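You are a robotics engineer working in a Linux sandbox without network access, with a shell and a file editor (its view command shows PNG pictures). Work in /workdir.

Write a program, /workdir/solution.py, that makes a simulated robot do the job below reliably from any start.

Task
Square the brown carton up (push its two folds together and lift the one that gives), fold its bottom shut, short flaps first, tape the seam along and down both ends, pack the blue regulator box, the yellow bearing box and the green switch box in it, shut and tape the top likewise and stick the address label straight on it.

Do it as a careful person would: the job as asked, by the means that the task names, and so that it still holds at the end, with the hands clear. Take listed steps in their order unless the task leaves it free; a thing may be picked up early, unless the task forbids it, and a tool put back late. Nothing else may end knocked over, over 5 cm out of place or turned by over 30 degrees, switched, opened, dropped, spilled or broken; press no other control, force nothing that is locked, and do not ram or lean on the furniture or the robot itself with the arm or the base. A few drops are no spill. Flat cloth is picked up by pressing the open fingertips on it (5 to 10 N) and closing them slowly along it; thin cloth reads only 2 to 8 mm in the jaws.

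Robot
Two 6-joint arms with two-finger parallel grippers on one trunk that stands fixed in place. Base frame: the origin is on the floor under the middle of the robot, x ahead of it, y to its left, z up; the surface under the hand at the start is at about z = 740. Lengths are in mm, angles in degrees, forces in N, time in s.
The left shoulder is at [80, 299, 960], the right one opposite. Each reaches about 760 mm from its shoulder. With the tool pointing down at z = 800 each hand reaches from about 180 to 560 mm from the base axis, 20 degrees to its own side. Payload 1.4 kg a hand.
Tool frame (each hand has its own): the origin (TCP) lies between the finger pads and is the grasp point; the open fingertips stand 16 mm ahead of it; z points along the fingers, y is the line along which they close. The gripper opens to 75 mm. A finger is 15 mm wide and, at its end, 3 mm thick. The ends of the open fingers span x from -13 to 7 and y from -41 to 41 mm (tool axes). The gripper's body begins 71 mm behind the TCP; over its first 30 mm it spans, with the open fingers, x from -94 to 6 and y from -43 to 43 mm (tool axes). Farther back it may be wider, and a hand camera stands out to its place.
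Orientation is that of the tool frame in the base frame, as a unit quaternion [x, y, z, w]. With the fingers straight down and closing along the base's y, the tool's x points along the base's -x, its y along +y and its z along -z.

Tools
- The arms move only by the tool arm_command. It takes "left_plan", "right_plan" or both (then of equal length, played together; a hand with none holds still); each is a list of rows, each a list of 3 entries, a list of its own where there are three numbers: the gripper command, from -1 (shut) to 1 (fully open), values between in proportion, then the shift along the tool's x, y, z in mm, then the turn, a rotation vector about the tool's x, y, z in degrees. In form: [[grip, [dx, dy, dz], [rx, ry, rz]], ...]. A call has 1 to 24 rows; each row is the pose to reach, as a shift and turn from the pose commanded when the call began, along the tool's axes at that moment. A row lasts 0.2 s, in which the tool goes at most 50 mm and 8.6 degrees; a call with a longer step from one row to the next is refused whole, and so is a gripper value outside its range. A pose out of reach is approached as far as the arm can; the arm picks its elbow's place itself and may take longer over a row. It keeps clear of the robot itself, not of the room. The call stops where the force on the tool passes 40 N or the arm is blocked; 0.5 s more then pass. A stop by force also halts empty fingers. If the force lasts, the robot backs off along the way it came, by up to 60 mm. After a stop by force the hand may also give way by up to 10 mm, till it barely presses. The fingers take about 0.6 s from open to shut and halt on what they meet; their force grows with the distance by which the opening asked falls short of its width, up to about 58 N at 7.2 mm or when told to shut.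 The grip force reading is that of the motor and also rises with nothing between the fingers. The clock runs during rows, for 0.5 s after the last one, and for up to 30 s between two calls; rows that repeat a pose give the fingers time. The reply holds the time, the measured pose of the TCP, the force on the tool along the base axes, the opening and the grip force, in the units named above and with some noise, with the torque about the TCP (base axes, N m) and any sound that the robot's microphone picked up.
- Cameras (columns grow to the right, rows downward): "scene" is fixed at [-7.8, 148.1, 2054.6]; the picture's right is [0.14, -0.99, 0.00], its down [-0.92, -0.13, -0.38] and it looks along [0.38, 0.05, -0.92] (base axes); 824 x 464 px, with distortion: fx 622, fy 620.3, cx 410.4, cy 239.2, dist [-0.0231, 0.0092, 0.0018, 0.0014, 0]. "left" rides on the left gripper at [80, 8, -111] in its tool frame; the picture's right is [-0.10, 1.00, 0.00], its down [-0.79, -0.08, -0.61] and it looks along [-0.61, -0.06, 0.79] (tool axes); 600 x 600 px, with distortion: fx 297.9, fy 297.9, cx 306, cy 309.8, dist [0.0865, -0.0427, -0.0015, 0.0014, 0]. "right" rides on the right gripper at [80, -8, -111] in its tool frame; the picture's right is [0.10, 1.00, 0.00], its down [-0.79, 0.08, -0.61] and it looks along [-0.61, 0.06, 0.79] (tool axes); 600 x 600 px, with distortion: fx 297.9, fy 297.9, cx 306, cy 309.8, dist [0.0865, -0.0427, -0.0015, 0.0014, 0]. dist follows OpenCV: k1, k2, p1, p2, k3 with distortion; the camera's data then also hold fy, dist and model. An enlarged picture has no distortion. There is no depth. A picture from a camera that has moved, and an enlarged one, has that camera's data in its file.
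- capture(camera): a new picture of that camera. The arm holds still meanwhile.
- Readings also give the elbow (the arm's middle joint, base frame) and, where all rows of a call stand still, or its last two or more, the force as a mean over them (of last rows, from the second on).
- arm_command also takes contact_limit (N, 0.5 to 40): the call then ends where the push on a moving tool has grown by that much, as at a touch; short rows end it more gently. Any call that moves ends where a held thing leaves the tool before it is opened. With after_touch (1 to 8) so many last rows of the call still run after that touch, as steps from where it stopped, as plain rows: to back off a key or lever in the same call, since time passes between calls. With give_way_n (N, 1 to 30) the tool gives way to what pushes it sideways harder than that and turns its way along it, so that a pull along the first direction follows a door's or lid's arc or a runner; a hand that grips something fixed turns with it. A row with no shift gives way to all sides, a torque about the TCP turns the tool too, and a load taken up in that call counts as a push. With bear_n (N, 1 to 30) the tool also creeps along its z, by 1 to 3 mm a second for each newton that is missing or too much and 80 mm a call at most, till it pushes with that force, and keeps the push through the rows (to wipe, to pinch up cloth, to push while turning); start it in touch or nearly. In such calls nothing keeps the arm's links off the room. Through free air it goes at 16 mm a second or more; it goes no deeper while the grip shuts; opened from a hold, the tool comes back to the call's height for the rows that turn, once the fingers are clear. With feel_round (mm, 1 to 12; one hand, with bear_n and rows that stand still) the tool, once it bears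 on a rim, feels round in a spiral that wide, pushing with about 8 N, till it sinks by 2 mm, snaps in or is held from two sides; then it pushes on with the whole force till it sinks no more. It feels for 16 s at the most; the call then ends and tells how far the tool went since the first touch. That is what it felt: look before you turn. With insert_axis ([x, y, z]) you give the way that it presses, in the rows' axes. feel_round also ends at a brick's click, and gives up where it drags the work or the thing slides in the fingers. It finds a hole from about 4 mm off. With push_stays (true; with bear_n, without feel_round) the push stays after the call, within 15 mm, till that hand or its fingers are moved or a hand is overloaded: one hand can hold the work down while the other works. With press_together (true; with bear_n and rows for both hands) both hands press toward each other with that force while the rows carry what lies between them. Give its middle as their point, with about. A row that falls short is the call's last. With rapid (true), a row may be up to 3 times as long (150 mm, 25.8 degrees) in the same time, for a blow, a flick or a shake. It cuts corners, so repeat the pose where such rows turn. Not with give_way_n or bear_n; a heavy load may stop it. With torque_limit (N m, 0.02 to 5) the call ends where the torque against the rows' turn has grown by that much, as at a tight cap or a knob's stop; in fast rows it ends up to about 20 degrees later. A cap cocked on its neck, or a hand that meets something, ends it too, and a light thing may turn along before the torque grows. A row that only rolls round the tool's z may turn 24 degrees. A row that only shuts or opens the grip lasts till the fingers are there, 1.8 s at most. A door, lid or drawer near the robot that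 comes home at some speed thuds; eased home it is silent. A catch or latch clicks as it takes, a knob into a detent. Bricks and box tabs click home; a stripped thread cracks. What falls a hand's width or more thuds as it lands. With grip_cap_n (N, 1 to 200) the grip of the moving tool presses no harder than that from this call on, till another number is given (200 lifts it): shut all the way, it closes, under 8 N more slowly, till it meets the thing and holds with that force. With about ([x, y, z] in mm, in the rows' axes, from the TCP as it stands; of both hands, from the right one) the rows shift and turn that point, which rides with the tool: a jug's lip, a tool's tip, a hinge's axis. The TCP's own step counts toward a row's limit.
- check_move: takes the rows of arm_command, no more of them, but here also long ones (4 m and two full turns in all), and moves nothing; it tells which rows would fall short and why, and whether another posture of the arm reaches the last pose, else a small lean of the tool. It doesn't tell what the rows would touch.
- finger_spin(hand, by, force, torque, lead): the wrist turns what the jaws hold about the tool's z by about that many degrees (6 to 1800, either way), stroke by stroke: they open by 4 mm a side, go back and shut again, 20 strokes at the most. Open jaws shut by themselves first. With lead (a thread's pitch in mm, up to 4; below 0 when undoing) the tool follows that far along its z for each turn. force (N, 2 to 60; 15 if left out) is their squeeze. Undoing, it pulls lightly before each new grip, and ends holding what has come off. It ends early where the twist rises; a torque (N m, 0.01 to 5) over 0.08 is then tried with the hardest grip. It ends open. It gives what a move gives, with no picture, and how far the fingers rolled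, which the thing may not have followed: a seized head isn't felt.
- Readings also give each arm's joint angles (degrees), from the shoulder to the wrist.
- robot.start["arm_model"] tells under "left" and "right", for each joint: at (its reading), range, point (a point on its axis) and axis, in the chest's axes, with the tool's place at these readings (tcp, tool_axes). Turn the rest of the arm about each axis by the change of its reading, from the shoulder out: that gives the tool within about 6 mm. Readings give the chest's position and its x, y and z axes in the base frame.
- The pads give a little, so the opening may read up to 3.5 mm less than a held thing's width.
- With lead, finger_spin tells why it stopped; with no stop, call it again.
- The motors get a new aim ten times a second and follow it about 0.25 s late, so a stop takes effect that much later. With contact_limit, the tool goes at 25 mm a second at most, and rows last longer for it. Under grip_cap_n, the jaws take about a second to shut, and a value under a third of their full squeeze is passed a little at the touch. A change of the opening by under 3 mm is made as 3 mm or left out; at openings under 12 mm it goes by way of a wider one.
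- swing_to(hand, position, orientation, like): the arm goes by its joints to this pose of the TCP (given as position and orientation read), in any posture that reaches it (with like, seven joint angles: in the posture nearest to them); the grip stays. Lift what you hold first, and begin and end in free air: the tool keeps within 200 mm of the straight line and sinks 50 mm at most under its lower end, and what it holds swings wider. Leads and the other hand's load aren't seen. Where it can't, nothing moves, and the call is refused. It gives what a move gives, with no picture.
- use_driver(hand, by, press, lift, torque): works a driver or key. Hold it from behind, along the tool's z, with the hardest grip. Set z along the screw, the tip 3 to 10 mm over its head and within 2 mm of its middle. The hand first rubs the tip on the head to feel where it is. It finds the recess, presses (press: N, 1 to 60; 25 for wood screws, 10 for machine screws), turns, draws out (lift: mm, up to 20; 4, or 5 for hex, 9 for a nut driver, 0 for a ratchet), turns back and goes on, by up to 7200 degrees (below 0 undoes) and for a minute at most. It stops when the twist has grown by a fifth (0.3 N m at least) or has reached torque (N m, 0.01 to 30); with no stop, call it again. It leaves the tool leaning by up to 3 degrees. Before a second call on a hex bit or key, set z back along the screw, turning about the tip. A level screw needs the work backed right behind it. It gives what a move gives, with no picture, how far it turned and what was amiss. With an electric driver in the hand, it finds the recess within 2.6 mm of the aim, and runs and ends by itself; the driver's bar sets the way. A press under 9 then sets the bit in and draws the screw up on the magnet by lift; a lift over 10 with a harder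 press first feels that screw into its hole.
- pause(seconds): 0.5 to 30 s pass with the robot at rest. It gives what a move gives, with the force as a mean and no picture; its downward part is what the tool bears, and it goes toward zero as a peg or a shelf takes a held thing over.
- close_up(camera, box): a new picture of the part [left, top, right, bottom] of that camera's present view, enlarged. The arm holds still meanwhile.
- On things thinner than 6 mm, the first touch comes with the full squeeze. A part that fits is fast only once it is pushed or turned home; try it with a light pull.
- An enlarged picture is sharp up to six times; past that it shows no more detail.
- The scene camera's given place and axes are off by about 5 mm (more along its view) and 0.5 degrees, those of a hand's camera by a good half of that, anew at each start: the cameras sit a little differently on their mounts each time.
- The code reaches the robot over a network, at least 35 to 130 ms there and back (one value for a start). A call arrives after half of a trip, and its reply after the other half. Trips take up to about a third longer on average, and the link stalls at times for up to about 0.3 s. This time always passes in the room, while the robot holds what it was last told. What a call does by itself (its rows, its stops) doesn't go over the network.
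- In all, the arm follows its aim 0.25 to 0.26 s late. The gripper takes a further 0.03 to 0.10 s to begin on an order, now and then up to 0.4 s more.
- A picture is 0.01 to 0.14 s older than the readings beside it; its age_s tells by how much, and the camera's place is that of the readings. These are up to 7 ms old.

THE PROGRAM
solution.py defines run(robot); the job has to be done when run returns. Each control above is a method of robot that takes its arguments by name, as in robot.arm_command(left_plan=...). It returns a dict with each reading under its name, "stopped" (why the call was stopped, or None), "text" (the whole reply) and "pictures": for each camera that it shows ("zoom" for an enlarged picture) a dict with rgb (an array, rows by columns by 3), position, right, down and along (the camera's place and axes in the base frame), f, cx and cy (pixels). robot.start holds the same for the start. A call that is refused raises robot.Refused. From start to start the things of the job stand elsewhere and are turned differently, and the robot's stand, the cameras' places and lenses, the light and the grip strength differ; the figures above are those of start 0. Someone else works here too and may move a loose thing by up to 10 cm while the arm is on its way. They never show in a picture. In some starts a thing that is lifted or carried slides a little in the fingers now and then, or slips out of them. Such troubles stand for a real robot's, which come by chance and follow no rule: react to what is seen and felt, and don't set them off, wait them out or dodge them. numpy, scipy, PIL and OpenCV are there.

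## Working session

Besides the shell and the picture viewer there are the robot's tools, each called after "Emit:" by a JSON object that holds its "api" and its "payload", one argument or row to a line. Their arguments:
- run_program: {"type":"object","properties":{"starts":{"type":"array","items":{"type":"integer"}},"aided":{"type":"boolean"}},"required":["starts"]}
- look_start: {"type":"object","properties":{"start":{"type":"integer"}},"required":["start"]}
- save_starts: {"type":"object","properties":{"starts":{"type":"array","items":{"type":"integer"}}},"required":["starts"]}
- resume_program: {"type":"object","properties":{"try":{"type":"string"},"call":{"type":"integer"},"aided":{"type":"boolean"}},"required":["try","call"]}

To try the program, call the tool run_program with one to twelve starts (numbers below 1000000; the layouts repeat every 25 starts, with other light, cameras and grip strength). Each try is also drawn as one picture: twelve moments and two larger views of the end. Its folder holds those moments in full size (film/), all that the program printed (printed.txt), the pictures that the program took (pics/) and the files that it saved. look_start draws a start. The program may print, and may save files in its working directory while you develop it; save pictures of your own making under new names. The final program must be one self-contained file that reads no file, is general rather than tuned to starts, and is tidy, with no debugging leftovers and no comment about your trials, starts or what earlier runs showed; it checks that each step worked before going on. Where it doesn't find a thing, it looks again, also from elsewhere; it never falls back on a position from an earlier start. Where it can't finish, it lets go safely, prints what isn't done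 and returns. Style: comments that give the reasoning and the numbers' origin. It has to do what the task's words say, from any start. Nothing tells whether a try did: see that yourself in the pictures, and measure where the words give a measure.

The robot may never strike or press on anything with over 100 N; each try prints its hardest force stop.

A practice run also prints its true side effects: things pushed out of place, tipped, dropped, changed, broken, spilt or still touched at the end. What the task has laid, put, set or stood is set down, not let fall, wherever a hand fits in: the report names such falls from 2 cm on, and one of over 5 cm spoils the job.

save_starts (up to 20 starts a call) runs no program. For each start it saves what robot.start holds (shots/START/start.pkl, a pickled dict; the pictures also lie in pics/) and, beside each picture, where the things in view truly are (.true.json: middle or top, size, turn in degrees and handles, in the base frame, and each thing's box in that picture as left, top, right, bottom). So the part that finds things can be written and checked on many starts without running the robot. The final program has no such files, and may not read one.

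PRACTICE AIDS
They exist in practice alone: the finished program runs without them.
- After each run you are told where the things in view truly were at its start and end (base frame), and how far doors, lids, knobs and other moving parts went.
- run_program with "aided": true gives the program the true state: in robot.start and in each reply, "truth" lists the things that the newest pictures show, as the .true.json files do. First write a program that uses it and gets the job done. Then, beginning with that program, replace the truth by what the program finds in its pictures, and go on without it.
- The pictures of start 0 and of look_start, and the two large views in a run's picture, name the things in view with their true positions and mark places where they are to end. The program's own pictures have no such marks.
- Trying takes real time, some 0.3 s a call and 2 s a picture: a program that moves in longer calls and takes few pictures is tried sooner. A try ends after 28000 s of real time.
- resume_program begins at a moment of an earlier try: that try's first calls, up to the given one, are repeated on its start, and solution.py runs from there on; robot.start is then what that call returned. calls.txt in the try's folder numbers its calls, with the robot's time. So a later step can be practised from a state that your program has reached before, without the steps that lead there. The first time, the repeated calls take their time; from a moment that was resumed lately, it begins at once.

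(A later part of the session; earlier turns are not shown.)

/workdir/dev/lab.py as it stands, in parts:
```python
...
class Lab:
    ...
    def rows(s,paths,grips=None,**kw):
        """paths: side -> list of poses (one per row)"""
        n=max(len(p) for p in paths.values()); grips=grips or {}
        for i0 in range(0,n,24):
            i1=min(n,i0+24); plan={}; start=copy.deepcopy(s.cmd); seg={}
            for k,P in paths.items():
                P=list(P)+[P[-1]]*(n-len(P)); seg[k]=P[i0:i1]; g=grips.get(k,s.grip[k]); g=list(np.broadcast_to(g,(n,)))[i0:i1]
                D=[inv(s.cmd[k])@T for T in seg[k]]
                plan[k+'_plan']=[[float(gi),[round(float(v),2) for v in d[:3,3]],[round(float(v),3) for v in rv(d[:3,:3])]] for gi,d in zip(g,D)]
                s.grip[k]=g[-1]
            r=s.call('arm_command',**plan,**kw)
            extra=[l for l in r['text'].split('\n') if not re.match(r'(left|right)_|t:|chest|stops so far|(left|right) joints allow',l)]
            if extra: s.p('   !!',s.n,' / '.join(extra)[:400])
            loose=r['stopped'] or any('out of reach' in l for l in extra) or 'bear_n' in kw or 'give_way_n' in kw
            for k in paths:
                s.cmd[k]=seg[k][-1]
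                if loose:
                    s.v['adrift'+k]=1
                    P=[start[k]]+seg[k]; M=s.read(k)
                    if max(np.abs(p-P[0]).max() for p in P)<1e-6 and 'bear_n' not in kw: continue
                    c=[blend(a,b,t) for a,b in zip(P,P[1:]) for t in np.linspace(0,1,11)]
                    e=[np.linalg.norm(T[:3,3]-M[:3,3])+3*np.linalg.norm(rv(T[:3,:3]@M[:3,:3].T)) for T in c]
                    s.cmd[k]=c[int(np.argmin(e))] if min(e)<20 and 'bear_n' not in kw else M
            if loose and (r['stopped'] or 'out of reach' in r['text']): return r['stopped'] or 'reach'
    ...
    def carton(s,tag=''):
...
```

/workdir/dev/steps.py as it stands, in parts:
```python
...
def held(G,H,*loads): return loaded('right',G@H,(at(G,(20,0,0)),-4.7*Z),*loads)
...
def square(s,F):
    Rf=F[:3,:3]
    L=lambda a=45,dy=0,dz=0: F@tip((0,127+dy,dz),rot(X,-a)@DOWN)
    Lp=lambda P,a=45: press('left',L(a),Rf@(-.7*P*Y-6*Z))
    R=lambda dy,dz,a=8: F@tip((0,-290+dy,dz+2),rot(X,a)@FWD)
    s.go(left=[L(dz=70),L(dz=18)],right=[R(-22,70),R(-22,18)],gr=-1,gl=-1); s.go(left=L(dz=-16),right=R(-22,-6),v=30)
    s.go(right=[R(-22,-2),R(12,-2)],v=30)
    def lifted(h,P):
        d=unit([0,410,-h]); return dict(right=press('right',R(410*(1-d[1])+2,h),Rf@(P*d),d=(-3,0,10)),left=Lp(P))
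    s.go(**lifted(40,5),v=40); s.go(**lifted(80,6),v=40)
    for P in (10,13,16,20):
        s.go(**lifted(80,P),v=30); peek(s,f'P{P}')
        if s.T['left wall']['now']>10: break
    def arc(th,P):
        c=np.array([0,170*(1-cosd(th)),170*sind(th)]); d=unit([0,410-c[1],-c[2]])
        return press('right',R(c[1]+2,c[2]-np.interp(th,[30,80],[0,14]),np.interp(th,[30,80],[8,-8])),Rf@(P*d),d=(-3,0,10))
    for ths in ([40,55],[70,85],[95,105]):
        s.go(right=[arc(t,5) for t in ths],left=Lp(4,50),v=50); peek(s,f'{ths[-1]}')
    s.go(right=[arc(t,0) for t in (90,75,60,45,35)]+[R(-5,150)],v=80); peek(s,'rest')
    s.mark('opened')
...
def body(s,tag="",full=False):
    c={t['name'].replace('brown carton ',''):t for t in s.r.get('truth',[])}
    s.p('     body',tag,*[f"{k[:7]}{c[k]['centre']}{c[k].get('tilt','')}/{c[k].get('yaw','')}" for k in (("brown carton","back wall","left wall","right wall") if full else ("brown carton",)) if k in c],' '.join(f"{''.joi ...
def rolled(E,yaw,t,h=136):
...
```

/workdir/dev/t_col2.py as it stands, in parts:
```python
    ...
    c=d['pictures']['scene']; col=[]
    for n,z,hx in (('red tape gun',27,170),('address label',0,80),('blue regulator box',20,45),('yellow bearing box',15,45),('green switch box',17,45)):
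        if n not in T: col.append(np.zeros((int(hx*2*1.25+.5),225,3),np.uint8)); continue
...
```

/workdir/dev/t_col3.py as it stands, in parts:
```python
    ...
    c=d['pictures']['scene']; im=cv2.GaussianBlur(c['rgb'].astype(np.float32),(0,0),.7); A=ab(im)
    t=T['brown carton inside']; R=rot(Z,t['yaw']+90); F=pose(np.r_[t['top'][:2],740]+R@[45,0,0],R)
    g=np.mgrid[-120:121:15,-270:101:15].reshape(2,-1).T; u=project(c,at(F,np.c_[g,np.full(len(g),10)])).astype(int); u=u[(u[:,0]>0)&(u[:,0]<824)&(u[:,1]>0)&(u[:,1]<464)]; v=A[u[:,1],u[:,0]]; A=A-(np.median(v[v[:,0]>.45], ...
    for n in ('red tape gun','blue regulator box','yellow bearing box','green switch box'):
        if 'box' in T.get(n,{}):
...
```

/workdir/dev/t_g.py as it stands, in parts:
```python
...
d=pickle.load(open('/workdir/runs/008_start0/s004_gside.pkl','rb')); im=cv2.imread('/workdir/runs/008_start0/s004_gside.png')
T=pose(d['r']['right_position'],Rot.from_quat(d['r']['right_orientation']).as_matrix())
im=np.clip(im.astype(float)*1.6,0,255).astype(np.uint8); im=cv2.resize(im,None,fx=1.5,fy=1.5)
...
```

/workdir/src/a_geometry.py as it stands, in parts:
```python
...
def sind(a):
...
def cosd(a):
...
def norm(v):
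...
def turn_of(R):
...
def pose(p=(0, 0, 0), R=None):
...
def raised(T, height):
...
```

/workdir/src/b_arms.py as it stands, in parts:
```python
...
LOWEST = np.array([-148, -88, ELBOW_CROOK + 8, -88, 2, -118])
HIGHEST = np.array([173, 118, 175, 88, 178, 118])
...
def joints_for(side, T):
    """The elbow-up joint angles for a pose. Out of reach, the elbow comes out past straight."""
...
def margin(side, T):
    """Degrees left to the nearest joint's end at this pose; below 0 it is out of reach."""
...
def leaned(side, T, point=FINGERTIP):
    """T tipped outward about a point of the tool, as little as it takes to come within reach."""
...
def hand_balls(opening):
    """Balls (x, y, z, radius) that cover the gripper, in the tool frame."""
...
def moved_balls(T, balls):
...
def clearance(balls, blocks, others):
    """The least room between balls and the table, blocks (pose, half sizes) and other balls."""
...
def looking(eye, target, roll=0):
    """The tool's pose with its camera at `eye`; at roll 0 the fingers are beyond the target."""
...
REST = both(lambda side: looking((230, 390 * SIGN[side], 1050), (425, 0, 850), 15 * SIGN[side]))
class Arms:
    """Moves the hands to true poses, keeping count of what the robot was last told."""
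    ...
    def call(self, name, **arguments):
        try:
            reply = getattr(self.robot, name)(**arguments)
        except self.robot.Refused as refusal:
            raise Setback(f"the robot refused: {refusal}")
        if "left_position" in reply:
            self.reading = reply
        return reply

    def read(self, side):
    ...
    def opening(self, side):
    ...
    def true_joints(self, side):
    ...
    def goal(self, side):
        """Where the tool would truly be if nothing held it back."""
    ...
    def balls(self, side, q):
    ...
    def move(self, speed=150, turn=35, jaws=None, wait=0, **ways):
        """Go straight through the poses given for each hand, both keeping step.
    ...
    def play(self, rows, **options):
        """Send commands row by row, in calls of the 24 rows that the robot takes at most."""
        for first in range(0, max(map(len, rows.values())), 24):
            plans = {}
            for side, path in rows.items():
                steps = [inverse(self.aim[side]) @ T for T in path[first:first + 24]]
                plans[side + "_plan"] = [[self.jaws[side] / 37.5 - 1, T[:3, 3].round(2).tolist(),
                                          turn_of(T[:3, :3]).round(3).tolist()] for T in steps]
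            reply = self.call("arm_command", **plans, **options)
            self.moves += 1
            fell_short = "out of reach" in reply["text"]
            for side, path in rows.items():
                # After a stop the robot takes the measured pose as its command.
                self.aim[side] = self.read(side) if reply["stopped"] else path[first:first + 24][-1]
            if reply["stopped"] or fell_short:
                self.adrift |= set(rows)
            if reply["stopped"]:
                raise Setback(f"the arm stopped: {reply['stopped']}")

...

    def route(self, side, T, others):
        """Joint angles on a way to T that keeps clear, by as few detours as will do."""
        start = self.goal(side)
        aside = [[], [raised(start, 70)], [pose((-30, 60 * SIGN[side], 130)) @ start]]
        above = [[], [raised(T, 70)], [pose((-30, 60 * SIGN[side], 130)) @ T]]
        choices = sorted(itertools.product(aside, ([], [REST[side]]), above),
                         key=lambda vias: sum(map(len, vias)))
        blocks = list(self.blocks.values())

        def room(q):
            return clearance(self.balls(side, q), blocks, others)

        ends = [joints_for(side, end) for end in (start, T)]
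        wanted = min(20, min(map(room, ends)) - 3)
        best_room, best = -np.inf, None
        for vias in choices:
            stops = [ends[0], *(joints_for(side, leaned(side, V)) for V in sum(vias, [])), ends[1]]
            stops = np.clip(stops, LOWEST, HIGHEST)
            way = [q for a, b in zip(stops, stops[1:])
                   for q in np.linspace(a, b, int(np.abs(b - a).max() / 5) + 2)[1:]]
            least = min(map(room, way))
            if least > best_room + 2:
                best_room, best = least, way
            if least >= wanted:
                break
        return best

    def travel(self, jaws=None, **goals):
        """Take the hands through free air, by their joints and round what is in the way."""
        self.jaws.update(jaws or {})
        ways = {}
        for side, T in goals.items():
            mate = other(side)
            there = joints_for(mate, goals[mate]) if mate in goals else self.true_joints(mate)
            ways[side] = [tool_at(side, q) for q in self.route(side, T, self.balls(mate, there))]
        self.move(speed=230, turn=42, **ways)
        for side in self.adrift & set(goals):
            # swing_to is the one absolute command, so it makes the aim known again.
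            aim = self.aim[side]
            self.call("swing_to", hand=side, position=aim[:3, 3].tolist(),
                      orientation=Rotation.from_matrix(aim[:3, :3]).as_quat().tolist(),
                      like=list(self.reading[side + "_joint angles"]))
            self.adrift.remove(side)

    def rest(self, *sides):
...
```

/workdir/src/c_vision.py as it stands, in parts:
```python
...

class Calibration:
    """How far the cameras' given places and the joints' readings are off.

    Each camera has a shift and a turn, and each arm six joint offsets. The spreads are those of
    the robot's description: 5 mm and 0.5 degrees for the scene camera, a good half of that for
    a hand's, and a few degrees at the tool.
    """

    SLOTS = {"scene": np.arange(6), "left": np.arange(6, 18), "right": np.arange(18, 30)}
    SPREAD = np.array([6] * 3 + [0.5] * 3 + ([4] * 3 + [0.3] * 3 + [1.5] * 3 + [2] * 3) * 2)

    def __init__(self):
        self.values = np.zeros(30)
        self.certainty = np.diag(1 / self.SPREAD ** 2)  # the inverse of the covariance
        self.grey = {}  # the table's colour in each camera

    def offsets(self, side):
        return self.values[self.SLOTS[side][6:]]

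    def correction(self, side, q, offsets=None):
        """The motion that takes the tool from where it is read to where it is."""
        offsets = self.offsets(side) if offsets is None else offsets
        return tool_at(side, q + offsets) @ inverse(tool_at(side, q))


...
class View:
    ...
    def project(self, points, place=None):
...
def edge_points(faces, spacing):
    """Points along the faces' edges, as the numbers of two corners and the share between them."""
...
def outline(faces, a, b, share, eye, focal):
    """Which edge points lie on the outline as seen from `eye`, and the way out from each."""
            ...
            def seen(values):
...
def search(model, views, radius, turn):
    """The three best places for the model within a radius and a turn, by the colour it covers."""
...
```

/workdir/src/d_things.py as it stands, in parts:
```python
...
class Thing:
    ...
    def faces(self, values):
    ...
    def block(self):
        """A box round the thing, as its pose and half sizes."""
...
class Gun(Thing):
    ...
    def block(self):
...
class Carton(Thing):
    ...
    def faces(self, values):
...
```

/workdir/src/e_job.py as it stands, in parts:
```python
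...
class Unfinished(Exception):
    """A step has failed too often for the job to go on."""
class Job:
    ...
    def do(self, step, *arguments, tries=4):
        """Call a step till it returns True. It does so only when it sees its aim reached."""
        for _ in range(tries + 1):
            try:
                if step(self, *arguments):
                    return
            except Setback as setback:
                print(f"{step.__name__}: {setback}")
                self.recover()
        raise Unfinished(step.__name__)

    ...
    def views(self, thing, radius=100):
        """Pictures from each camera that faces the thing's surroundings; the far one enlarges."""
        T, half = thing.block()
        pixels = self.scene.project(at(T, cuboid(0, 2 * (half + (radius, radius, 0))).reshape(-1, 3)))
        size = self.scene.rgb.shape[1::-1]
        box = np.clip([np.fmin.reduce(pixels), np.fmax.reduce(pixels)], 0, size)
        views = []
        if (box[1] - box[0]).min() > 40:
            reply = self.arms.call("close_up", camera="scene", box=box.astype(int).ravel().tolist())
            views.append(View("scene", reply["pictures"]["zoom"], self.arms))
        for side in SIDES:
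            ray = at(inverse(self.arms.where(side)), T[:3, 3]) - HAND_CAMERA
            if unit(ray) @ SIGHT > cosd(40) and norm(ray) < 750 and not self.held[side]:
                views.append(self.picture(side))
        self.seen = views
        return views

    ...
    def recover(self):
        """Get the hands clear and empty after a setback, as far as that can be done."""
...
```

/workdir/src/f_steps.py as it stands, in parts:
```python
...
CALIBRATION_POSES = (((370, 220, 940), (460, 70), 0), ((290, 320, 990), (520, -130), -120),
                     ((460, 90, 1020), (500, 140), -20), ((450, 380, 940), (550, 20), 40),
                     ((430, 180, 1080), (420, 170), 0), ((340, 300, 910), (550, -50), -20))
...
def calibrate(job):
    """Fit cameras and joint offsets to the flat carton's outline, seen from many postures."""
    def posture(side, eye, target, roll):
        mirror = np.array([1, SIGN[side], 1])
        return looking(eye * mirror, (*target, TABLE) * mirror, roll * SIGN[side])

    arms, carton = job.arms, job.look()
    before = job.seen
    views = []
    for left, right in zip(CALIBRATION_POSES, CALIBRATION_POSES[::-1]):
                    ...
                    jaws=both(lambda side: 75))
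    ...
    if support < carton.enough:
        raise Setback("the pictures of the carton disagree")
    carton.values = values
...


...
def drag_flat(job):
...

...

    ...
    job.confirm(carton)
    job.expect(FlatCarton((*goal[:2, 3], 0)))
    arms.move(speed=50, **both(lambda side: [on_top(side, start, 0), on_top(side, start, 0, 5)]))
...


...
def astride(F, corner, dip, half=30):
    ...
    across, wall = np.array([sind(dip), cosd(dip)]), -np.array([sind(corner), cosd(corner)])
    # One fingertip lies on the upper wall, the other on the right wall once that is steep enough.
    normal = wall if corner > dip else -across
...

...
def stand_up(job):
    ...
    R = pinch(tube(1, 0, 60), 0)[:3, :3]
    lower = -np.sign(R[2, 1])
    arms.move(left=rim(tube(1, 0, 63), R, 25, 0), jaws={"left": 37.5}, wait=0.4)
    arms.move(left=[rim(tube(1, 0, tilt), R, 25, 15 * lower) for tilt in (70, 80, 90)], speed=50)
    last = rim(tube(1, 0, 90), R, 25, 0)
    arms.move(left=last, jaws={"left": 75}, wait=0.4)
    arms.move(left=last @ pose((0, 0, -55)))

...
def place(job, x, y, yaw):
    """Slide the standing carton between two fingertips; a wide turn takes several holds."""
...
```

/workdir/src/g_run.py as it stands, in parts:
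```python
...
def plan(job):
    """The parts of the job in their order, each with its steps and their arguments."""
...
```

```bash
        place = at(S, (0, along, height))
        G = with_point(place, axes(np.cross(Z, seam), -sind(lean) * seam - cosd(lean) * Z), Gun.ROLLER)
        return holding_gun(job, G, (place, down * Z - push * seam))

    def roller():
        return at(inverse(S) @ arms.where("right") @ inverse(TAPING_GRASP), Gun.ROLLER)

    arms.travel(right=roller_at(wall - 40, 20, -12))
    arms.move(right=roller_at(wall - 25, -65, -12), speed=80)
    # The tape takes hold only under a firm push.
    arms.move(right=[roller_at(wall, -65, -12), roller_at(wall, -65, -12, 6)], speed=30)
    arms.move(right=roller_at(wall, -15, -12, 6), speed=40)
    # At the top edge the push would fling the roller off the carton, so it creeps up and eases.
    for height in range(-8, 35, 6):
        arms.move(right=roller_at(wall, height, -12, np.interp(height, (-8, 10), (5, 3))), speed=30)
        if roller()[2] > 5:
            break
    arms.move(right=[roller_at(-112, 13, -8, 1, 1), roller_at(-105, 11, -5, 0, 6),
                     roller_at(-30, 11, 5, 0, 6)], speed=40)
    if roller()[1] < -60:
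        raise Setback("the gun did not get over the edge")
    # By now the tape holds the flaps, and the left hand is in the way.
    arms.move(left=[holder(S, 0), pose(20 * seam) @ holder(S, 50)], speed=60)
    arms.rest("left")
    arms.move(right=roller_at(105, 11, 5, 0, 6), speed=60)
    # As the roller drops over the edge, the blade behind it comes down on the tape.
    arms.move(right=[roller_at(140, 11, 5, 0, 3)] + [roller_at(142, -12, 5, 0, down) for down in (2, 6)],
              speed=40)
    arms.move(right=[roller_at(145, 40, 5), roller_at(0, 70, 0)], speed=80)


def colour_on(views, colour, points, normal):
    """The share of a flat patch that shows a colour, in the picture that shows most of it."""
    shares = [0]
    for view in views:
        seen = sample(view.map(colour), view.project(points))[:, 0]
        if unit(view.place()[:3, 3] - points.mean(0)) @ normal > 0.3 and np.isfinite(seen).mean() > 0.5:
            shares.append(np.nanmean(seen))
    return max(shares)


def tape_seen(job):
    """Whether tape lies down the right end wall, along the seam and down the left end wall."""
    S = job.carton.frame
    seam = [(0, along, 0) for along in range(-115, 116, 10)]
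    right, left = [[(x, s * HALF_LENGTH, -depth) for x in (-6, 6) for depth in range(6, 37, 6)]
                   for s in (-1, 1)]
    return [colour_on(job.seen, "tape", at(S, points), normal) > 0.7
            for points, normal in ((right, -S[:3, 1]), (seam, Z), (left, S[:3, 1]))]


def tape(job):
    """The gun lays tape well only up a wall, so each end gets a stroke, with a half turn between."""
    job.do(place, *TAPING_PLACE)
    right, seam, left = tape_seen(job)
    if right and seam and left:
        return True
    if right and job.carton.taped:
        job.carton.values[2] += 180  # it looks the same both ways round
        job.do(place, *TAPING_PLACE, tries=6)
    job.do(move_gun, GUN_PARK)
    carton = job.look()
    hold_shut(job, carton)
    shut = Carton([*carton.values[:4], 90, 90, 90, 90], other_end=carton.other_end, taped=True)
    job.expect(shut)
    job.sight(shut)
    take_gun(job, TAPING_GRASP)
    run_gun(job, shut.frame)
    put_gun(job, GUN_PARK)


# ---------------------------------------------------------------------------- packing

PACKING_PLACE = (395, 100, 0)  # near the left shoulder, or the hand would not reach over the rim


def box_grasp(box):
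    """The most upright grasp of a box that the left arm reaches, and its tilt; or None."""
    height = box.size[2] / 2
    turns = range(0, 360, 90 if box.size[0] == box.size[1] else 180)
    choices = itertools.product(range(-55, 56, 5), range(-15, 16, 5), (0, 8, -8), turns)
    for tilt, crook, skew, turn in sorted(choices, key=lambda c: np.abs(c[:3]) @ (0.1, 0.25, 0.2)):
        # The fingertips stay 4 mm above the table; the box aligns itself between the jaws.
        grasp = pose((0, 0, max(height - 14, 20 - height) + 0.4 * abs(crook)),
                     rot(Z, turn + skew) @ rot(X, crook) @ DOWN @ rot(Y, tilt))
        if min(margin("left", raised(box.frame @ grasp, up)) for up in (0, 50)) > 3:
            return grasp, tilt
    return None, None


def draw_nearer(job, box):
    """Hook the fingers over the far upper edge of a box that is out of reach and pull it in."""
    arms, B = job.arms, box.frame
    outward = unit((B[:3, 3] - arm_base("left")) * (1, 1, 0))
    reach = (box.size[:2] / 2 / (np.abs(outward @ B[:3, :2]) + 1e-6)).min()
    point = (7, 0, 2)
    T = with_point(at(B, (0, 0, box.size[2] / 2)) + (reach + 8) * outward,
                   axes(sind(50) * outward - cosd(50) * Z, -outward), point)
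    pulled = pose(-115 * outward) @ T
    arms.travel(left=pose(45 * Z - 15 * outward) @ T, jaws={"left": 25})
    job.confirm(box)
    arms.move(left=[raised(T, 10), T, pressing("left", T, -2 * Z, point)], speed=50)
    arms.move(left=pressing("left", pulled, -2 * Z - 2 * outward, point), speed=60)
    box.values[:2] -= 100 * outward[:2]
    arms.move(left=[pose(8 * outward + 10 * Z) @ pulled, raised(pulled, 60)])


def put_box_down(job):
    """Set the held box down where it can be taken from straight above, well clear of the rest."""
    arms = job.arms
    box, grasp = job.held["left"]
    places = [spot(x, y, yaw, box.height) for x in range(370, 481, 20) for y in range(300, 441, 20)
              for yaw in (0, 90, 180, 270)]
    places = [B for B in places if (B @ grasp)[1, 1] > 0.9 and margin("left", B @ grasp) > 3]
    B = max(places, key=lambda B: min(
        [norm(np.maximum(np.abs(at(inverse(T), B[:3, 3])) - half, 0)) for T, half in arms.blocks.values()]
        + [110]) - 0.1 * B[0, 3])
    arms.travel(left=leaned("left", raised(B @ grasp, 50)))
    arms.move(left=B @ grasp, speed=60)
    job.let_go("left", 75)
    arms.move(left=leaned("left", raised(B @ grasp, 60)))


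def is_packed(job, box):
    """Whether the box's colour shows inside the carton's rim."""
    x, y = np.mgrid[-75:76:3, -110:111:3]
    points = at(job.carton.frame, np.dstack([x, y, np.full(x.shape, -40)]))
    area = [9 * np.nansum(sample(view.map(box.colour), view.project(points))[..., 0])
            for view in job.seen if unit(view.place()[:3, 3] - points[0, 0])[2] > 0.8]
    return max(area, default=0) > 300  # a third of what its sticker leaves of the smallest top


def pack(job, box, lane, floor):
    """Set a box into the carton, `lane` beyond its middle and `floor` above the table."""
    arms = job.arms
    job.do(place, *PACKING_PLACE)
    if box.height > TABLE + box.size[2] / 2:
        if is_packed(job, box):
            return True
        box.height = TABLE + box.size[2] / 2
    arms.travel(left=viewpoint("left", np.array([500, 380, TABLE])))
    box.values = np.array([500.0, 350, 0])
    grasp, tilt = box_grasp(job.find(box, radius=350, turn=90))
    if grasp is None:
        return draw_nearer(job, box)
    # 20 N hold it surely and do not dent it.
    grip(job, "left", box, grasp, 75, 20, 50)
    arms.move(left=raised(box.frame @ grasp, 50))
    if tilt:  # a tilted hand would not fit into the carton
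        return put_box_down(job)
    # The hand is 86 mm wide, so it leans toward the carton's middle.
    crook = -8 * np.sign(lane)
    T = spot(*job.carton.values[:3]) @ pose((lane, 0, floor + box.size[2] / 2 + grasp[2, 3] + 2),
                                             rot(Y, crook) @ axes(-Z, Y))
    above = [leaned("left", pose((*T[:2, 3], TABLE + up), T[:3, :3])) for up in (232, 140)]
    arms.travel(left=above[0])
    job.confirm(job.carton)
    arms.move(left=[above[1], raised(T, 15)], speed=120)
    arms.move(left=T, speed=40)
    box.height += floor
    job.let_go("left", arms.opening("left") + 7)
    arms.move(left=[T @ pose((0, 0, -35)), *above[::-1]], speed=120)


# ---------------------------------------------------------------------------- the label

LABELLING_PLACE = (405, 190, 0)  # leaves the right arm room to lie level behind the label


def at_label(L, along, pitch, height):
    """The right hand, nearly level, its jaws above and below the label's plane."""
    return L @ pose((along, 0, height), rot(Y, pitch) @ axes(X, Y))


def peel_label(job):
    """Pinch the end that stands out of the feeder and draw the label straight off."""
    arms, label = job.arms, job.label
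    end = -Label.LENGTH / 2
    if job.held["right"]:
        arms.rest("right")
        job.views(label)
        if colour_on(job.seen, "pale", at(label.frame, face_points(label.local, (0.4, 0.6, 0.8))), Z) < 0.3:
            return True
        job.held["right"], arms.carried["right"] = None, np.zeros((0, 4))
    L = job.find(label).frame
    arms.travel(right=at_label(L, end - 63, 10, 60), jaws={"right": 30})
    job.confirm(label)
    arms.settle("right", at_label(L, end - 40, 10, 5))
    arms.settle("right", at_label(L, end, 10, 5), speed=50)
    arms.fingers("right", 0, 200)
    job.take("right", label, at_label(pose(), end, 10, 0))
    arms.move(right=[at_label(L, end - back, 10, height)
                     for back, height in ((33, 8), (73, 15), (113, 25), (133, 90))], speed=40)
    arms.blocks["feeder"] = label.block()


def stick_label(job):
    """Lay the label along the middle of the near long flap and press it on with the left hand."""
    arms, S = job.arms, job.carton.frame
    L = S @ pose((-FLAP / 2, 0, 0), rot(Z, 90))
    end = -Label.LENGTH / 2

    def thumb(along, height, force=0):
        R = S[:3, :3] @ rot(X, -25) @ axes(-Z, Y)
        return pressing("left", with_point(at(L, (along, 0, height)), R), -force * Z)

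    if not job.held["right"]:
        arms.rest()
        label = job.find(Label((*L[:2, 3], yaw_of(L)), L[2, 3]), radius=60)
        if abs(wrap(label.values[2] - yaw_of(L), 180)) > 8:
            raise Unfinished("the label is on, but askew")
        return True
    # It droops by 20 degrees, and is drawn 15 mm toward the hand as it is laid down.
    arms.travel(right=at_label(L, end + 37, 25, 110))
    job.confirm(job.carton)
    arms.settle("right", at_label(L, end + 37, 25, 85), speed=50)
    arms.move(right=[at_label(L, end + ahead, 25, height)
                     for ahead, height in ((26, 50), (18, 28), (15, 10))], speed=30)
    arms.travel(left=thumb(35, 60), jaws={"left": 45})
    arms.move(left=[thumb(35, 10), thumb(35, 0), thumb(35, 0, 8)], speed=50)
    job.held["right"], arms.carried["right"] = None, np.zeros((0, 4))
    arms.fingers("right", 12)
    arms.move(right=[at_label(L, end - 15, 25, 16), at_label(L, end - 40, 25, 40)], speed=30)
    arms.move(right=at_label(L, end - 130, 25, 90))
    arms.move(left=[thumb(35, 0), thumb(35, 25)] + [
        thumb(along, height, force) for along in (0, -40)
        for height, force in ((25, 0), (0, 0), (0, 8), (0, 0), (25, 0))], speed=50)
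    arms.move(left=thumb(-40, 80))
E
cat > src/g_run.py <<'E'


# ---------------------------------------------------------------------------- the job

FOLDING_PLACE = (440, -30, 10)  # any nearer, the hand on the near flap would meet the trunk


def plan(job):
    """The parts of the job in their order, each with its steps and their arguments."""
    blue, yellow, green = job.boxes
    shut = [(place, *FOLDING_PLACE), (fold_long_flap, "near"), (fold_long_flap, "far")]
    return {
        "square the carton up": [(find_carton,), (calibrate,), (find_tools,), (move_gun, GUN_PARK),
                                 (drag_flat,), (calibrate,), (open_up,), (square_up,)],
        "fold its bottom shut": [(stand_up,), (fold_short_flaps,), *shut],
        "tape its bottom": [(tape,)],
        # The short flaps have to swing in between the boxes' ends, so all stand in the middle,
        # the yellow one on the blue. The bottom's two layers are 6 mm thick.
        "pack the boxes": [(place, 440, -10, 0), (tumble,), (pack, blue, -32, 7),
                           (pack, yellow, -35, 46), (pack, green, 35, 5)],
        "fold its top shut": [(fold_short_flaps,), *shut],
        "tape its top": [(tape,)],
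        "stick the label on": [(place, *LABELLING_PLACE), (peel_label,), (stick_label,)],
        "put the tape gun back": [(return_gun,)],
    }


def return_gun(job):
    return job.gun_home is None or move_gun(job, job.gun_home)


def run(robot):
    job = Job(robot)
    parts = plan(job)
    try:
        for part in list(parts):
            for step in parts[part]:
                job.do(*step)
            del parts[part]
        job.arms.rest()
    except (Unfinished, Setback) as reason:
        print(f"Stopped at {reason}. Not done: {', '.join(parts) or 'nothing'}.")
        job.recover()
E
python3 - <<'E'
p='/workdir/src/d_things.py'; s=open(p).read()
s=s.replace('''        self.size = np.array(size)
''','''        self.size, self.width = np.array(size), size[1]
        self.balls = np.array([(0, 0, 0, norm(self.size) / 2)])
''')
s=s.replace('''    BALLS = np.array([(-135''','''    width = 20  # of the handle
    balls = np.array([(-135''')
s=s.replace('''    LENGTH, WIDTH, FEEDER = 114, 76, 75
''','''    LENGTH, FEEDER = 114, 75  # the feeder's height
    width, balls = 0, np.array([(0, 0, -15, 45), (40, 0, -30, 40)])  # it droops from the jaws
''')
open(p,'w').write(s)
E
wc -l src/*
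```

```text
  119 src/a_geometry.py
  317 src/b_arms.py
  320 src/c_vision.py
  202 src/d_things.py
  136 src/e_job.py
  708 src/f_steps.py
   43 src/g_run.py
 1845 total
```

```bash
cd /workdir; python3 - <<'E'
p='src/f_steps.py'; s=open(p).read()
s=s.replace("    lower = -np.sign(R[2, 1])\n","").replace("R, 25, 15 * lower)","R, 25, -15)")
open(p,'w').write(s)
E
cat > dev/overlay.py <<'E'


# ======================================================================= DEV OVERLAY
import pickle, glob, os, re, time, traceback, builtins
np.set_printoptions(precision=1, suppress=True, linewidth=200)
class D: n=0; log=None; T={}; cur=set(); index=0; job=None; marks={}; depth=0; t=0; stop=None; start=None
def P(*a): builtins.print(*a, file=D.log)
def print(*a):
    builtins.print(*a)
    if D.log: P('  ##', *a)
def freeze(o):
    if type(o).__name__ in ('Job','Arms','Calibration','View','Box','Gun','Label','FlatCarton','Carton'):
        if id(o) in freeze.seen: return ('ref', id(o))
        freeze.seen.add(id(o))
        d={k:v for k,v in o.__dict__.items() if k not in ('robot','maps')}
        if 'rgb' in d: d['rgb']=cv2.imencode('.png',d['rgb'],[cv2.IMWRITE_PNG_COMPRESSION,1])[1].tobytes()
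        if 'reading' in d: d['reading']={k:v for k,v in d['reading'].items() if k!='pictures'}
        return ('obj', id(o), type(o).__name__, {k:freeze(v) for k,v in d.items()})
    if isinstance(o,dict): return ('dict',{k:freeze(v) for k,v in o.items()})
    if isinstance(o,(list,tuple)): return (type(o).__name__,[freeze(v) for v in o])
    return ('raw',o)
def thaw(f,seen):
    if f[0]=='ref': return seen[f[1]]
    if f[0]=='obj':
        o=seen[f[1]]=object.__new__(globals()[f[2]]); o.__dict__.update({k:thaw(v,seen) for k,v in f[3].items()})
        if f[2]=='View': o.maps={}; o.rgb=cv2.imdecode(np.frombuffer(o.rgb,np.uint8),1)
        return o
    if f[0]=='dict': return {k:thaw(v,seen) for k,v in f[1].items()}
    if f[0] in('list','tuple'): return getattr(builtins,f[0])(thaw(v,seen) for v in f[1])
    return f[1]
def dump(o,fn): freeze.seen=set(); pickle.dump(freeze(o),open(fn,'wb'))
def load(fn): return thaw(pickle.load(open(fn,'rb')),{})
def draw(view,model,values,col=(0,0,255),im=None):
    im=view.rgb[...,::-1].copy() if im is None else im
    f=model.faces(values); a,b,sh=edge_points(f,5); on,_=outline(f,a,b,sh,view.place()[:3,3],view.focal[0]); c=f.reshape(-1,3)
    if on.any():
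      for p in view.project((c[a]*(1-sh)+c[b]*sh)[on]):
        if np.isfinite(p).all(): cv2.circle(im,tuple(np.round(p*4).astype(int)),5,col,-1,cv2.LINE_AA,2)
    return im
def strip(ims,h=400): return np.hstack([cv2.resize(i,(int(i.shape[1]*h/i.shape[0]),h),interpolation=cv2.INTER_AREA) for i in ims])
def carton_truth():
    c={k.replace('brown carton ',''):v for k,v in D.T.items() if k in D.cur and 'carton' in k}; out=''
    if 'brown carton' in c and 'back wall' in c:
        a,b=np.array(c['brown carton']['centre']),np.array(c['back wall']['centre']); out+=f"mid{(a+b)/2} "
    elif 'left wall' in c and 'right wall' in c:
        a,b=np.array(c['left wall']['centre']),np.array(c['right wall']['centre']); out+=f"mid{(a+b)/2} "
    if 'brown carton' in c: t=c['brown carton']; out+=f"front{t['centre']} tilt{t['tilt']} yaw{t['yaw']:.0f} "
    if 'inside' in c: t=c['inside']; out+=f"in{t['top']} {(t['yaw']+180)%180-90:.0f} "
    return out+' '.join(f"{''.join(w[0] for w in k.split())}={t['now']:.0f}" for k,t in sorted(c.items(),key=lambda kt:kt[0].split()[::-1]) if 'now' in t and (abs(t['now'])>1.5))
def truth_of(name):
    if name=='carton': return carton_truth()
    k={'label':'address label','tape gun':'red tape gun'}.get(name,name); t=D.T.get(k)
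    return f"{t['centre']} yaw{t['yaw']:.0f} tilt{t['tilt']}{'' if k in D.cur else ' (old)'}" if t else ''
_call=Arms.call
def call(self,name,**kw):
    try: r=_call(self,name,**kw)
    except Setback: D.n+=1; raise
    D.n+=1; D.t=r.get('t',D.t)
    if name in('arm_command','swing_to'): D.cur=set()
    for t in r.get('truth') or []: D.T[t['name']]=t; name in('capture','close_up') and D.cur.add(t['name'])
    extra=[l for l in r['text'].split('\n') if l.strip() and not re.match(r'(left|right)_|t:|chest|stops so far|(left|right) joints allow',l)]
    if extra and name in('arm_command','swing_to'): P('     !!',D.n,' / '.join(extra)[:300])
    return r
Arms.call=call
_play=Arms.play
def play(self,rows,**kw):
    import sys
    f=sys._getframe(1)
    while f.f_code.co_name in('move','travel','settle','fingers','rest','lift'): f=f.f_back
    try: _play(self,rows,**kw)
    finally:
        P(f'    {D.n} {f.f_code.co_name}:{f.f_lineno}',' | '.join(f"{k[0]} tip{at(self.where(k),FINGERTIP).round()} e{(self.read(k)[:3,3]-rows[k][-1][:3,3]).round()} r{turn_of(self.read(k)[:3,:3]@rows[k][-1][:3,:3].T).round()} F{np.round(self.reading[k+'_ft_force'])} o{self.opening(k)}" for k in rows).replace('. ',' ').replace('.]',']'))
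        if D.job and isinstance((D.job.held['right'] or [0])[0],Gun) and f.f_code.co_name=='run_gun': P('         roller',f.f_locals['roller']())
Arms.play=play
_command=Arms.command
def command(self,side,T):
    m=margin(side,T)
    if m<-1: P('     margin',side,round(m),T[:3,3],joints_for(side,T))
    return _command(self,side,T)
Arms.command=command
_locate=locate
def locate(models,views,radius,turn):
    t=time.process_time()
    dump(dict(models=list(models),views=views,radius=radius,turn=turn,truth={k:D.T[k] for k in D.cur}),f'v{D.n:04d}.pkl')
    s,v,m=_locate(models,views,radius,turn)
    P(f'  see {D.n} {type(m).__name__}{"(lying)" if getattr(m,"lying",0) else ""}#{list(models).index(m)} {"".join(w.camera[0] for w in views)} s={s:.2f} {v} ({time.process_time()-t:.1f}s) TRUE {truth_of(m.name)}')
    cv2.imwrite(f'v{D.n:04d}.jpg',strip([draw(w,m,v) for w in views]))
    return s,v,m
_fit=fit
def fit(model,guess,views,*a,**k):
    if k.get('calibrate'): dump(dict(model=model,views=views),f'cal{D.n:04d}.pkl')
    s,v=_fit(model,guess,views,*a,**k)
    if k.get('calibrate'):
        c=views[0].calibration.values; P(f'  calibrated s={s:.2f} {v}',c[:6],c[6:18],c[18:])
    return s,v
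_tape_seen=tape_seen
def tape_seen(job):
    r=_tape_seen(job); P('  tape',r); return r
_colour_on=colour_on
def colour_on(*a):
    r=_colour_on(*a); P('    colour',a[1],round(float(r),2)); return r
def mark(job,name):
    job.arms.call('pause',seconds=.5); r=job.arms.reading
    dump(dict(job=job,index=D.index,n=D.n,T=D.T),f'mark{D.n:04d}.pkl')
    D.marks[D.n]=(r['t'],np.r_[r['left_position'],r['right_position']]); pickle.dump(D.marks,open('marks.pkl','wb'))
    P(f'STEP {D.n} t={r["t"]:.0f} [{D.index}] {name}')
class Stop(Exception): pass
def do(self,step,*arguments,tries=4):
    for k in range(tries+1):
        if D.last!=(self.arms.moves,D.index) : mark(self,f"{step.__name__} {[a for a in arguments if isinstance(a,(int,float,str))] or ''} #{k}"); D.last=(self.arms.moves,D.index)
        try:
            if step(self,*arguments): return
        except Setback as setback:
            print(f"{step.__name__}: {setback}")
            if OPT.get('strict'): raise Stop
            self.recover()
    raise Unfinished(step.__name__)
Job.do=do; D.last=None
OPT={}
def run(robot):
    D.log=open('log.txt','w',buffering=1); D.start=int(re.search(r'start(\d+)',os.getcwd()).group(1)) if re.search(r'start(\d+)',os.getcwd()) else -1
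    if robot.start['t']==0: job=Job(robot); first=0
    else:
        r=robot.start; key=np.r_[r['left_position'],r['right_position']]
        c=[(f,n) for f in sorted(glob.glob('/workdir/runs/*/marks.pkl')) for n,(t,p) in pickle.load(open(f,'rb')).items() if abs(t-r['t'])<.3 and norm(p-key)<2]
        f,n=c[-1]; st=load(f.replace('marks.pkl',f'mark{n:04d}.pkl')); job=st['job']; job.arms.robot=robot; job.arms.reading=r; first=st['index']; D.n=st['n']; D.T=st['T']; P('resumed',f,n)
        first=OPT.get('first',first)
    D.job=job; steps=[s for part in plan(job).values() for s in part]
    try:
        for D.index in range(first,len(steps)):
            if D.index>=OPT.get('until',99): mark(job,'END'); return
            job.do(*steps[D.index])
        job.arms.rest(); P('ALL DONE',D.t); job.views(job.carton)
    except Stop: P('STOPPED'); job.views(job.carton); cv2.imwrite('stop.jpg',strip([w.rgb[...,::-1] for w in job.seen]))
    except (Unfinished,Setback) as e: print('UNFINISHED',e); job.recover()
    except Exception: P(traceback.format_exc()); raise
E
cat > dev/build.sh <<'E'
#!/bin/bash
# build.sh            -> final solution.py ; build.sh 'dict(until=5)' [extra.py] -> dev build
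cd /workdir; cat src/[a-g]_*.py > solution.py
if [ -n "$1" ]; then cat dev/overlay.py >> solution.py; echo "OPT.update($1)" >> solution.py; [ -n "$2" ] && cat $2 >> solution.py; fi
python3 -m py_compile solution.py && python3 -m pyflakes solution.py 2>/dev/null | grep -v "imported but unused\|redefinition" | head
E
chmod +x dev/build.sh
cat > dev/core.py <<'E'
import glob
exec(''.join(open(f).read() for f in sorted(glob.glob('/workdir/src/[a-g]_*.py'))),globals())
exec(open('/workdir/dev/overlay.py').read().split('def carton_truth')[0],globals())
del print
class Fake:
    class Refused(Exception): pass
    def __init__(s,r): s.start=r
def shade(view,colour,im):
    m=view.map(colour)[...,0]; im[np.isnan(m)]=im[np.isnan(m)]*.6+np.array([70,0,0]); return im
def sheet(ims,cols,w,fn='/workdir/tmp/m.png'):
    T=[cv2.resize(i,(w,int(i.shape[0]*w/i.shape[1])),interpolation=cv2.INTER_AREA) for i in ims]; R=[]
    for j in range(0,len(T),cols):
        row=T[j:j+cols]; h=max(len(t) for t in row); row=np.hstack([np.pad(t,((0,h-len(t)),(0,0),(0,0))) for t in row]); R.append(np.pad(row,((0,0),(0,cols*w-row.shape[1]),(0,0))))
    cv2.imwrite(fn,np.vstack(R))
E
cat > dev/t_dry.py <<'E'
"""dry run with a perfect robot and oracle looks: margins and clearances"""
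from core import *
import sys,json
start=int(sys.argv[1]); st=pickle.load(open(f'/workdir/shots/{start}/start.pkl','rb')); T={}
for f in glob.glob(f'/workdir/shots/{start}/pics/*.true.json'):
    for t in json.load(open(f))['things']: T[t['name']]=t
job=Job(Fake(st)); arms=job.arms; worst={}; rows_total=[0]
def where():
    f=sys._getframe(2)
    while f.f_code.co_name in('move','travel','settle','fingers','rest','lift','play','<dictcomp>','<listcomp>'): f=f.f_back
    return f'{D.index}:{f.f_code.co_name}:{f.f_lineno}'
def play(self,rows,**k):
    self.reading=dict(self.reading); n=max(map(len,rows.values())); rows_total[0]+=n+3
    for i in range(0,n,2):
        q={s:joints_for(s,rows[s][i]) if s in rows else self.true_joints(s) for s in SIDES}
        c=clearance(self.balls('left',q['left'])+(0,0,1000,0),[],self.balls('right',q['right'])+(0,0,1000,0))
        if c<15: key=('arms',where()); worst[key]=min(worst.get(key,99),round(c))
        if sys._getframe(2).f_code.co_name=='travel':
          for s in rows:
            c=clearance(self.balls(s,q[s]),self.blocks.values(),np.array([[0,0,0,0.]]))
            if c<5: key=('room',s,where()); worst[key]=min(worst.get(key,99),round(c))
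    for s,p in rows.items():
        self.aim[s]=p[-1]; self.reading[s+'_position']=p[-1][:3,3]; self.reading[s+'_orientation']=Rotation.from_matrix(p[-1][:3,:3]).as_quat(); self.reading[s+'_joint angles']=np.insert(joints_for(s,p[-1]),2,0)
        self.reading[s+'_opening']=self.jaws[s] or D.width
    self.moves+=1
Arms.play=play; Arms.call=lambda *a,**k:None; D.width=2.8
_c=Arms.command
def command(self,side,U):
    m=margin(side,U)
    if m<2: key=('margin',side,where()); 
    if m<2 and m<worst.get(key,(99,))[0]: worst[key]=(round(m,1),joints_for(side,U).round())
    return _c(self,side,U)
Arms.command=command
i=T['brown carton inside']; y=i['yaw']+90
job.carton.values=np.r_[np.array(i['top'][:2])+45*np.array([cosd(y),sind(y)]),y]
g=T.get('red tape gun',dict(centre=(500,-220),yaw=10)); job.gun.values=np.r_[g['centre'][:2],g['yaw']]; l=T['address label']; job.label.values=np.r_[l['centre'][:2],l['yaw']+90]
for b in job.boxes: b.true=np.r_[T[b.name]['centre'][:2],T[b.name]['yaw']]
def sight(self,*things,**k):
    t=things[0]
    if isinstance(t,Box) and t.true is not None: t.values=t.true; t.true=None; t.last=None
    elif isinstance(t,Box) and (t.values==(500,350,0)).all(): t.values=t.last
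    D.width=getattr(t,'width',2.8) or 2.8; t.last=t.values
    self.arms.blocks[t.name]=t.block(); return t
Job.sight=sight; Job.picture=Job.views=lambda *a:[]
_lg=Job.let_go
def let_go(self,side,o): t=self.held[side][0]; _lg(self,side,o); t.last=t.values
Job.let_go=let_go
fit=lambda m,v,*a,**k:(1,v); is_packed=lambda *a:True; colour_on=lambda *a:0
strokes=[0]
def tape_seen(job):
    if not job.carton.taped: strokes[0]=0
    return [strokes[0]>0,strokes[0]>0,strokes[0]>1]
_rg=run_gun
def run_gun(*a): strokes[0]+=1; _rg(*a)
_any=any
def any(g):
    if sys._getframe(1).f_code.co_name=='open_up': [next(g) for _ in range(4)]; return True
    return _any(g)
steps=[s for part in plan(job).values() for s in part]
for D.index,s in enumerate(steps):
    if len(sys.argv)>2 and D.index>=int(sys.argv[2]): break
    job.do(*s)
for k,v in worst.items(): print(*k,v)
print('robot time',rows_total[0]*.2)
E
cd dev; time python3 t_dry.py 0; ./build.sh 'dict()'; python3 - <<'E'
from core import *
for side in SIDES:
  for e,t,r in CALIBRATION_POSES:
    m=np.array([1,SIGN[side],1]); T=looking(e*m,(*t,TABLE)*m,r*SIGN[side]); b=moved_balls(T,np.vstack([hand_balls(75),CAMERA_BALLS]))
    if side=='left': print(e,margin(side,T).round(),(b[:,2]-b[:,3]).min().round(),at(T,FINGERTIP))
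print(joints_for('left',REST['left']),REST['left'][:3,3])
E
```

```text
(370, 220, 940) 54.0 857.0 [436.4 109.3 860.4]
(290, 320, 990) 17.0 848.0 [379.1 230.8 905.7]
(460, 90, 1020) 20.0 882.0 [493.9 156.8 888.1]
(450, 380, 940) 16.0 873.0 [460.8 233.6 901.8]
(430, 180, 1080) 21.0 934.0 [394.1 144.1 937. ]
(340, 300, 910) 42.0 874.0 [430.3 179.3 893.1]
[-14.8 -29.4 120.4  69.7  42.9 -82.3] [ 280.   263.3 1037. ]Traceback (most recent call last):
  File "/workdir/dev/t_dry.py", line 62, in <module>
    job.do(*s)
    ~~~~~~^^^^
  File "<string>", line 985, in do
  File "<string>", line 1129, in calibrate
  File "<string>", line 661, in fit
AttributeError: 'list' object has no attribute 'calibration'

real	0m2.203s
user	0m1.965s
sys	0m0.285s
```

```bash
cd /workdir/dev; sed -i "s#^from core import \*#exec(open('/workdir/dev/core.py').read())#" t_dry.py; sed -i "s#^exec(''.join(open(f).read() for f in sorted(glob.glob('/workdir/src/\[a-g\]_\*.py'))),globals())#for f in sorted(glob.glob('/workdir/src/[a-g]_*.py')): exec(compile(open(f).read(),f,'exec'),globals())#" core.py; time python3 t_dry.py 0
```

```text
room left 7:square_up:225 0
margin left 8:stand_up:277 (np.float64(1.2), array([ 61.,  29.,  56.,  87., 121., -16.]))
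margin left 8:stand_up:286 (np.float64(-9.1), array([ 40.,  56.,  13.,  92., 114., -39.]))
margin left 8:look:87 (np.float64(1.4), array([ 37.,  52.,  27.,  87., 110., -42.]))
room left 8:look:87 -37
room left 10:look:87 -29
room left 13:look:87 4
room right 16:look:87 1
room left 16:pack:635 -15
room left 20:look:87 -40
arms 26:stick_label:699 -16
robot time 1122.6000000000001
real	0m13.613s
user	0m13.720s
sys	0m0.096s
```

```bash
cd /workdir; python3 - <<'E'
p='src/b_arms.py'; s=open(p).read()
a=s.index('    def route('); b=s.index('    def travel(')
s=s[:a]+'''    def route(self, side, T, others):
        """Joint angles on a short way to T that keeps 20 mm clear, or comes nearest to that."""
        def detours(end):
            return [], [raised(end, 70)], [pose((-30, 60 * SIGN[side], 130)) @ end]

        start = self.goal(side)
        blocks = list(self.blocks.values())
        least, best = np.inf, None
        for vias in itertools.product(detours(start), ([], [REST[side]]), detours(T)):
            stops = [start, *(leaned(side, V) for V in sum(vias, [])), T]
            stops = np.clip([joints_for(side, stop) for stop in stops], LOWEST, HIGHEST)
            way = [q for a, b in zip(stops, stops[1:])
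                   for q in np.linspace(a, b, int(np.abs(b - a).max() / 4) + 2)[1:]]
            cost = 30 * len(way)
            for q in way:
                if cost < least:
                    cost += max(20 - clearance(self.balls(side, q), blocks, others), 0) ** 2
            if cost < least:
                least, best = cost, way
        return best

'''+s[b:]
open(p,'w').write(s)
p='src/f_steps.py'; s=open(p).read()
s=s.replace("arms.move(left=last @ pose((0, 0, -55)))","arms.move(left=[leaned(\"left\", last @ pose((0, 0, -back))) for back in (30, 60)])")
open(p,'w').write(s)
E
cd dev; time python3 t_dry.py 0; for s in 12 6 22; do python3 t_dry.py $s 8; done; ./build.sh 'dict(until=8)'
```

```text
room left 7:square_up:225 0
margin left 8:stand_up:277 (np.float64(1.2), array([ 61.,  29.,  56.,  87., 121., -16.]))
room left 10:look:87 -30
room left 13:look:87 2
room left 16:pack:635 -15
room left 17:pack:635 -1
room left 20:look:87 -31
room left 22:fold_long_flap:434 1
arms 26:stick_label:699 -16
robot time 1226.0
room left 7:square_up:225 0
robot time 201.0
room left 7:square_up:225 0
robot time 216.0
room left 7:square_up:225 0
robot time 195.8
real	0m26.093s
user	0m26.121s
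sys	0m0.164s
```

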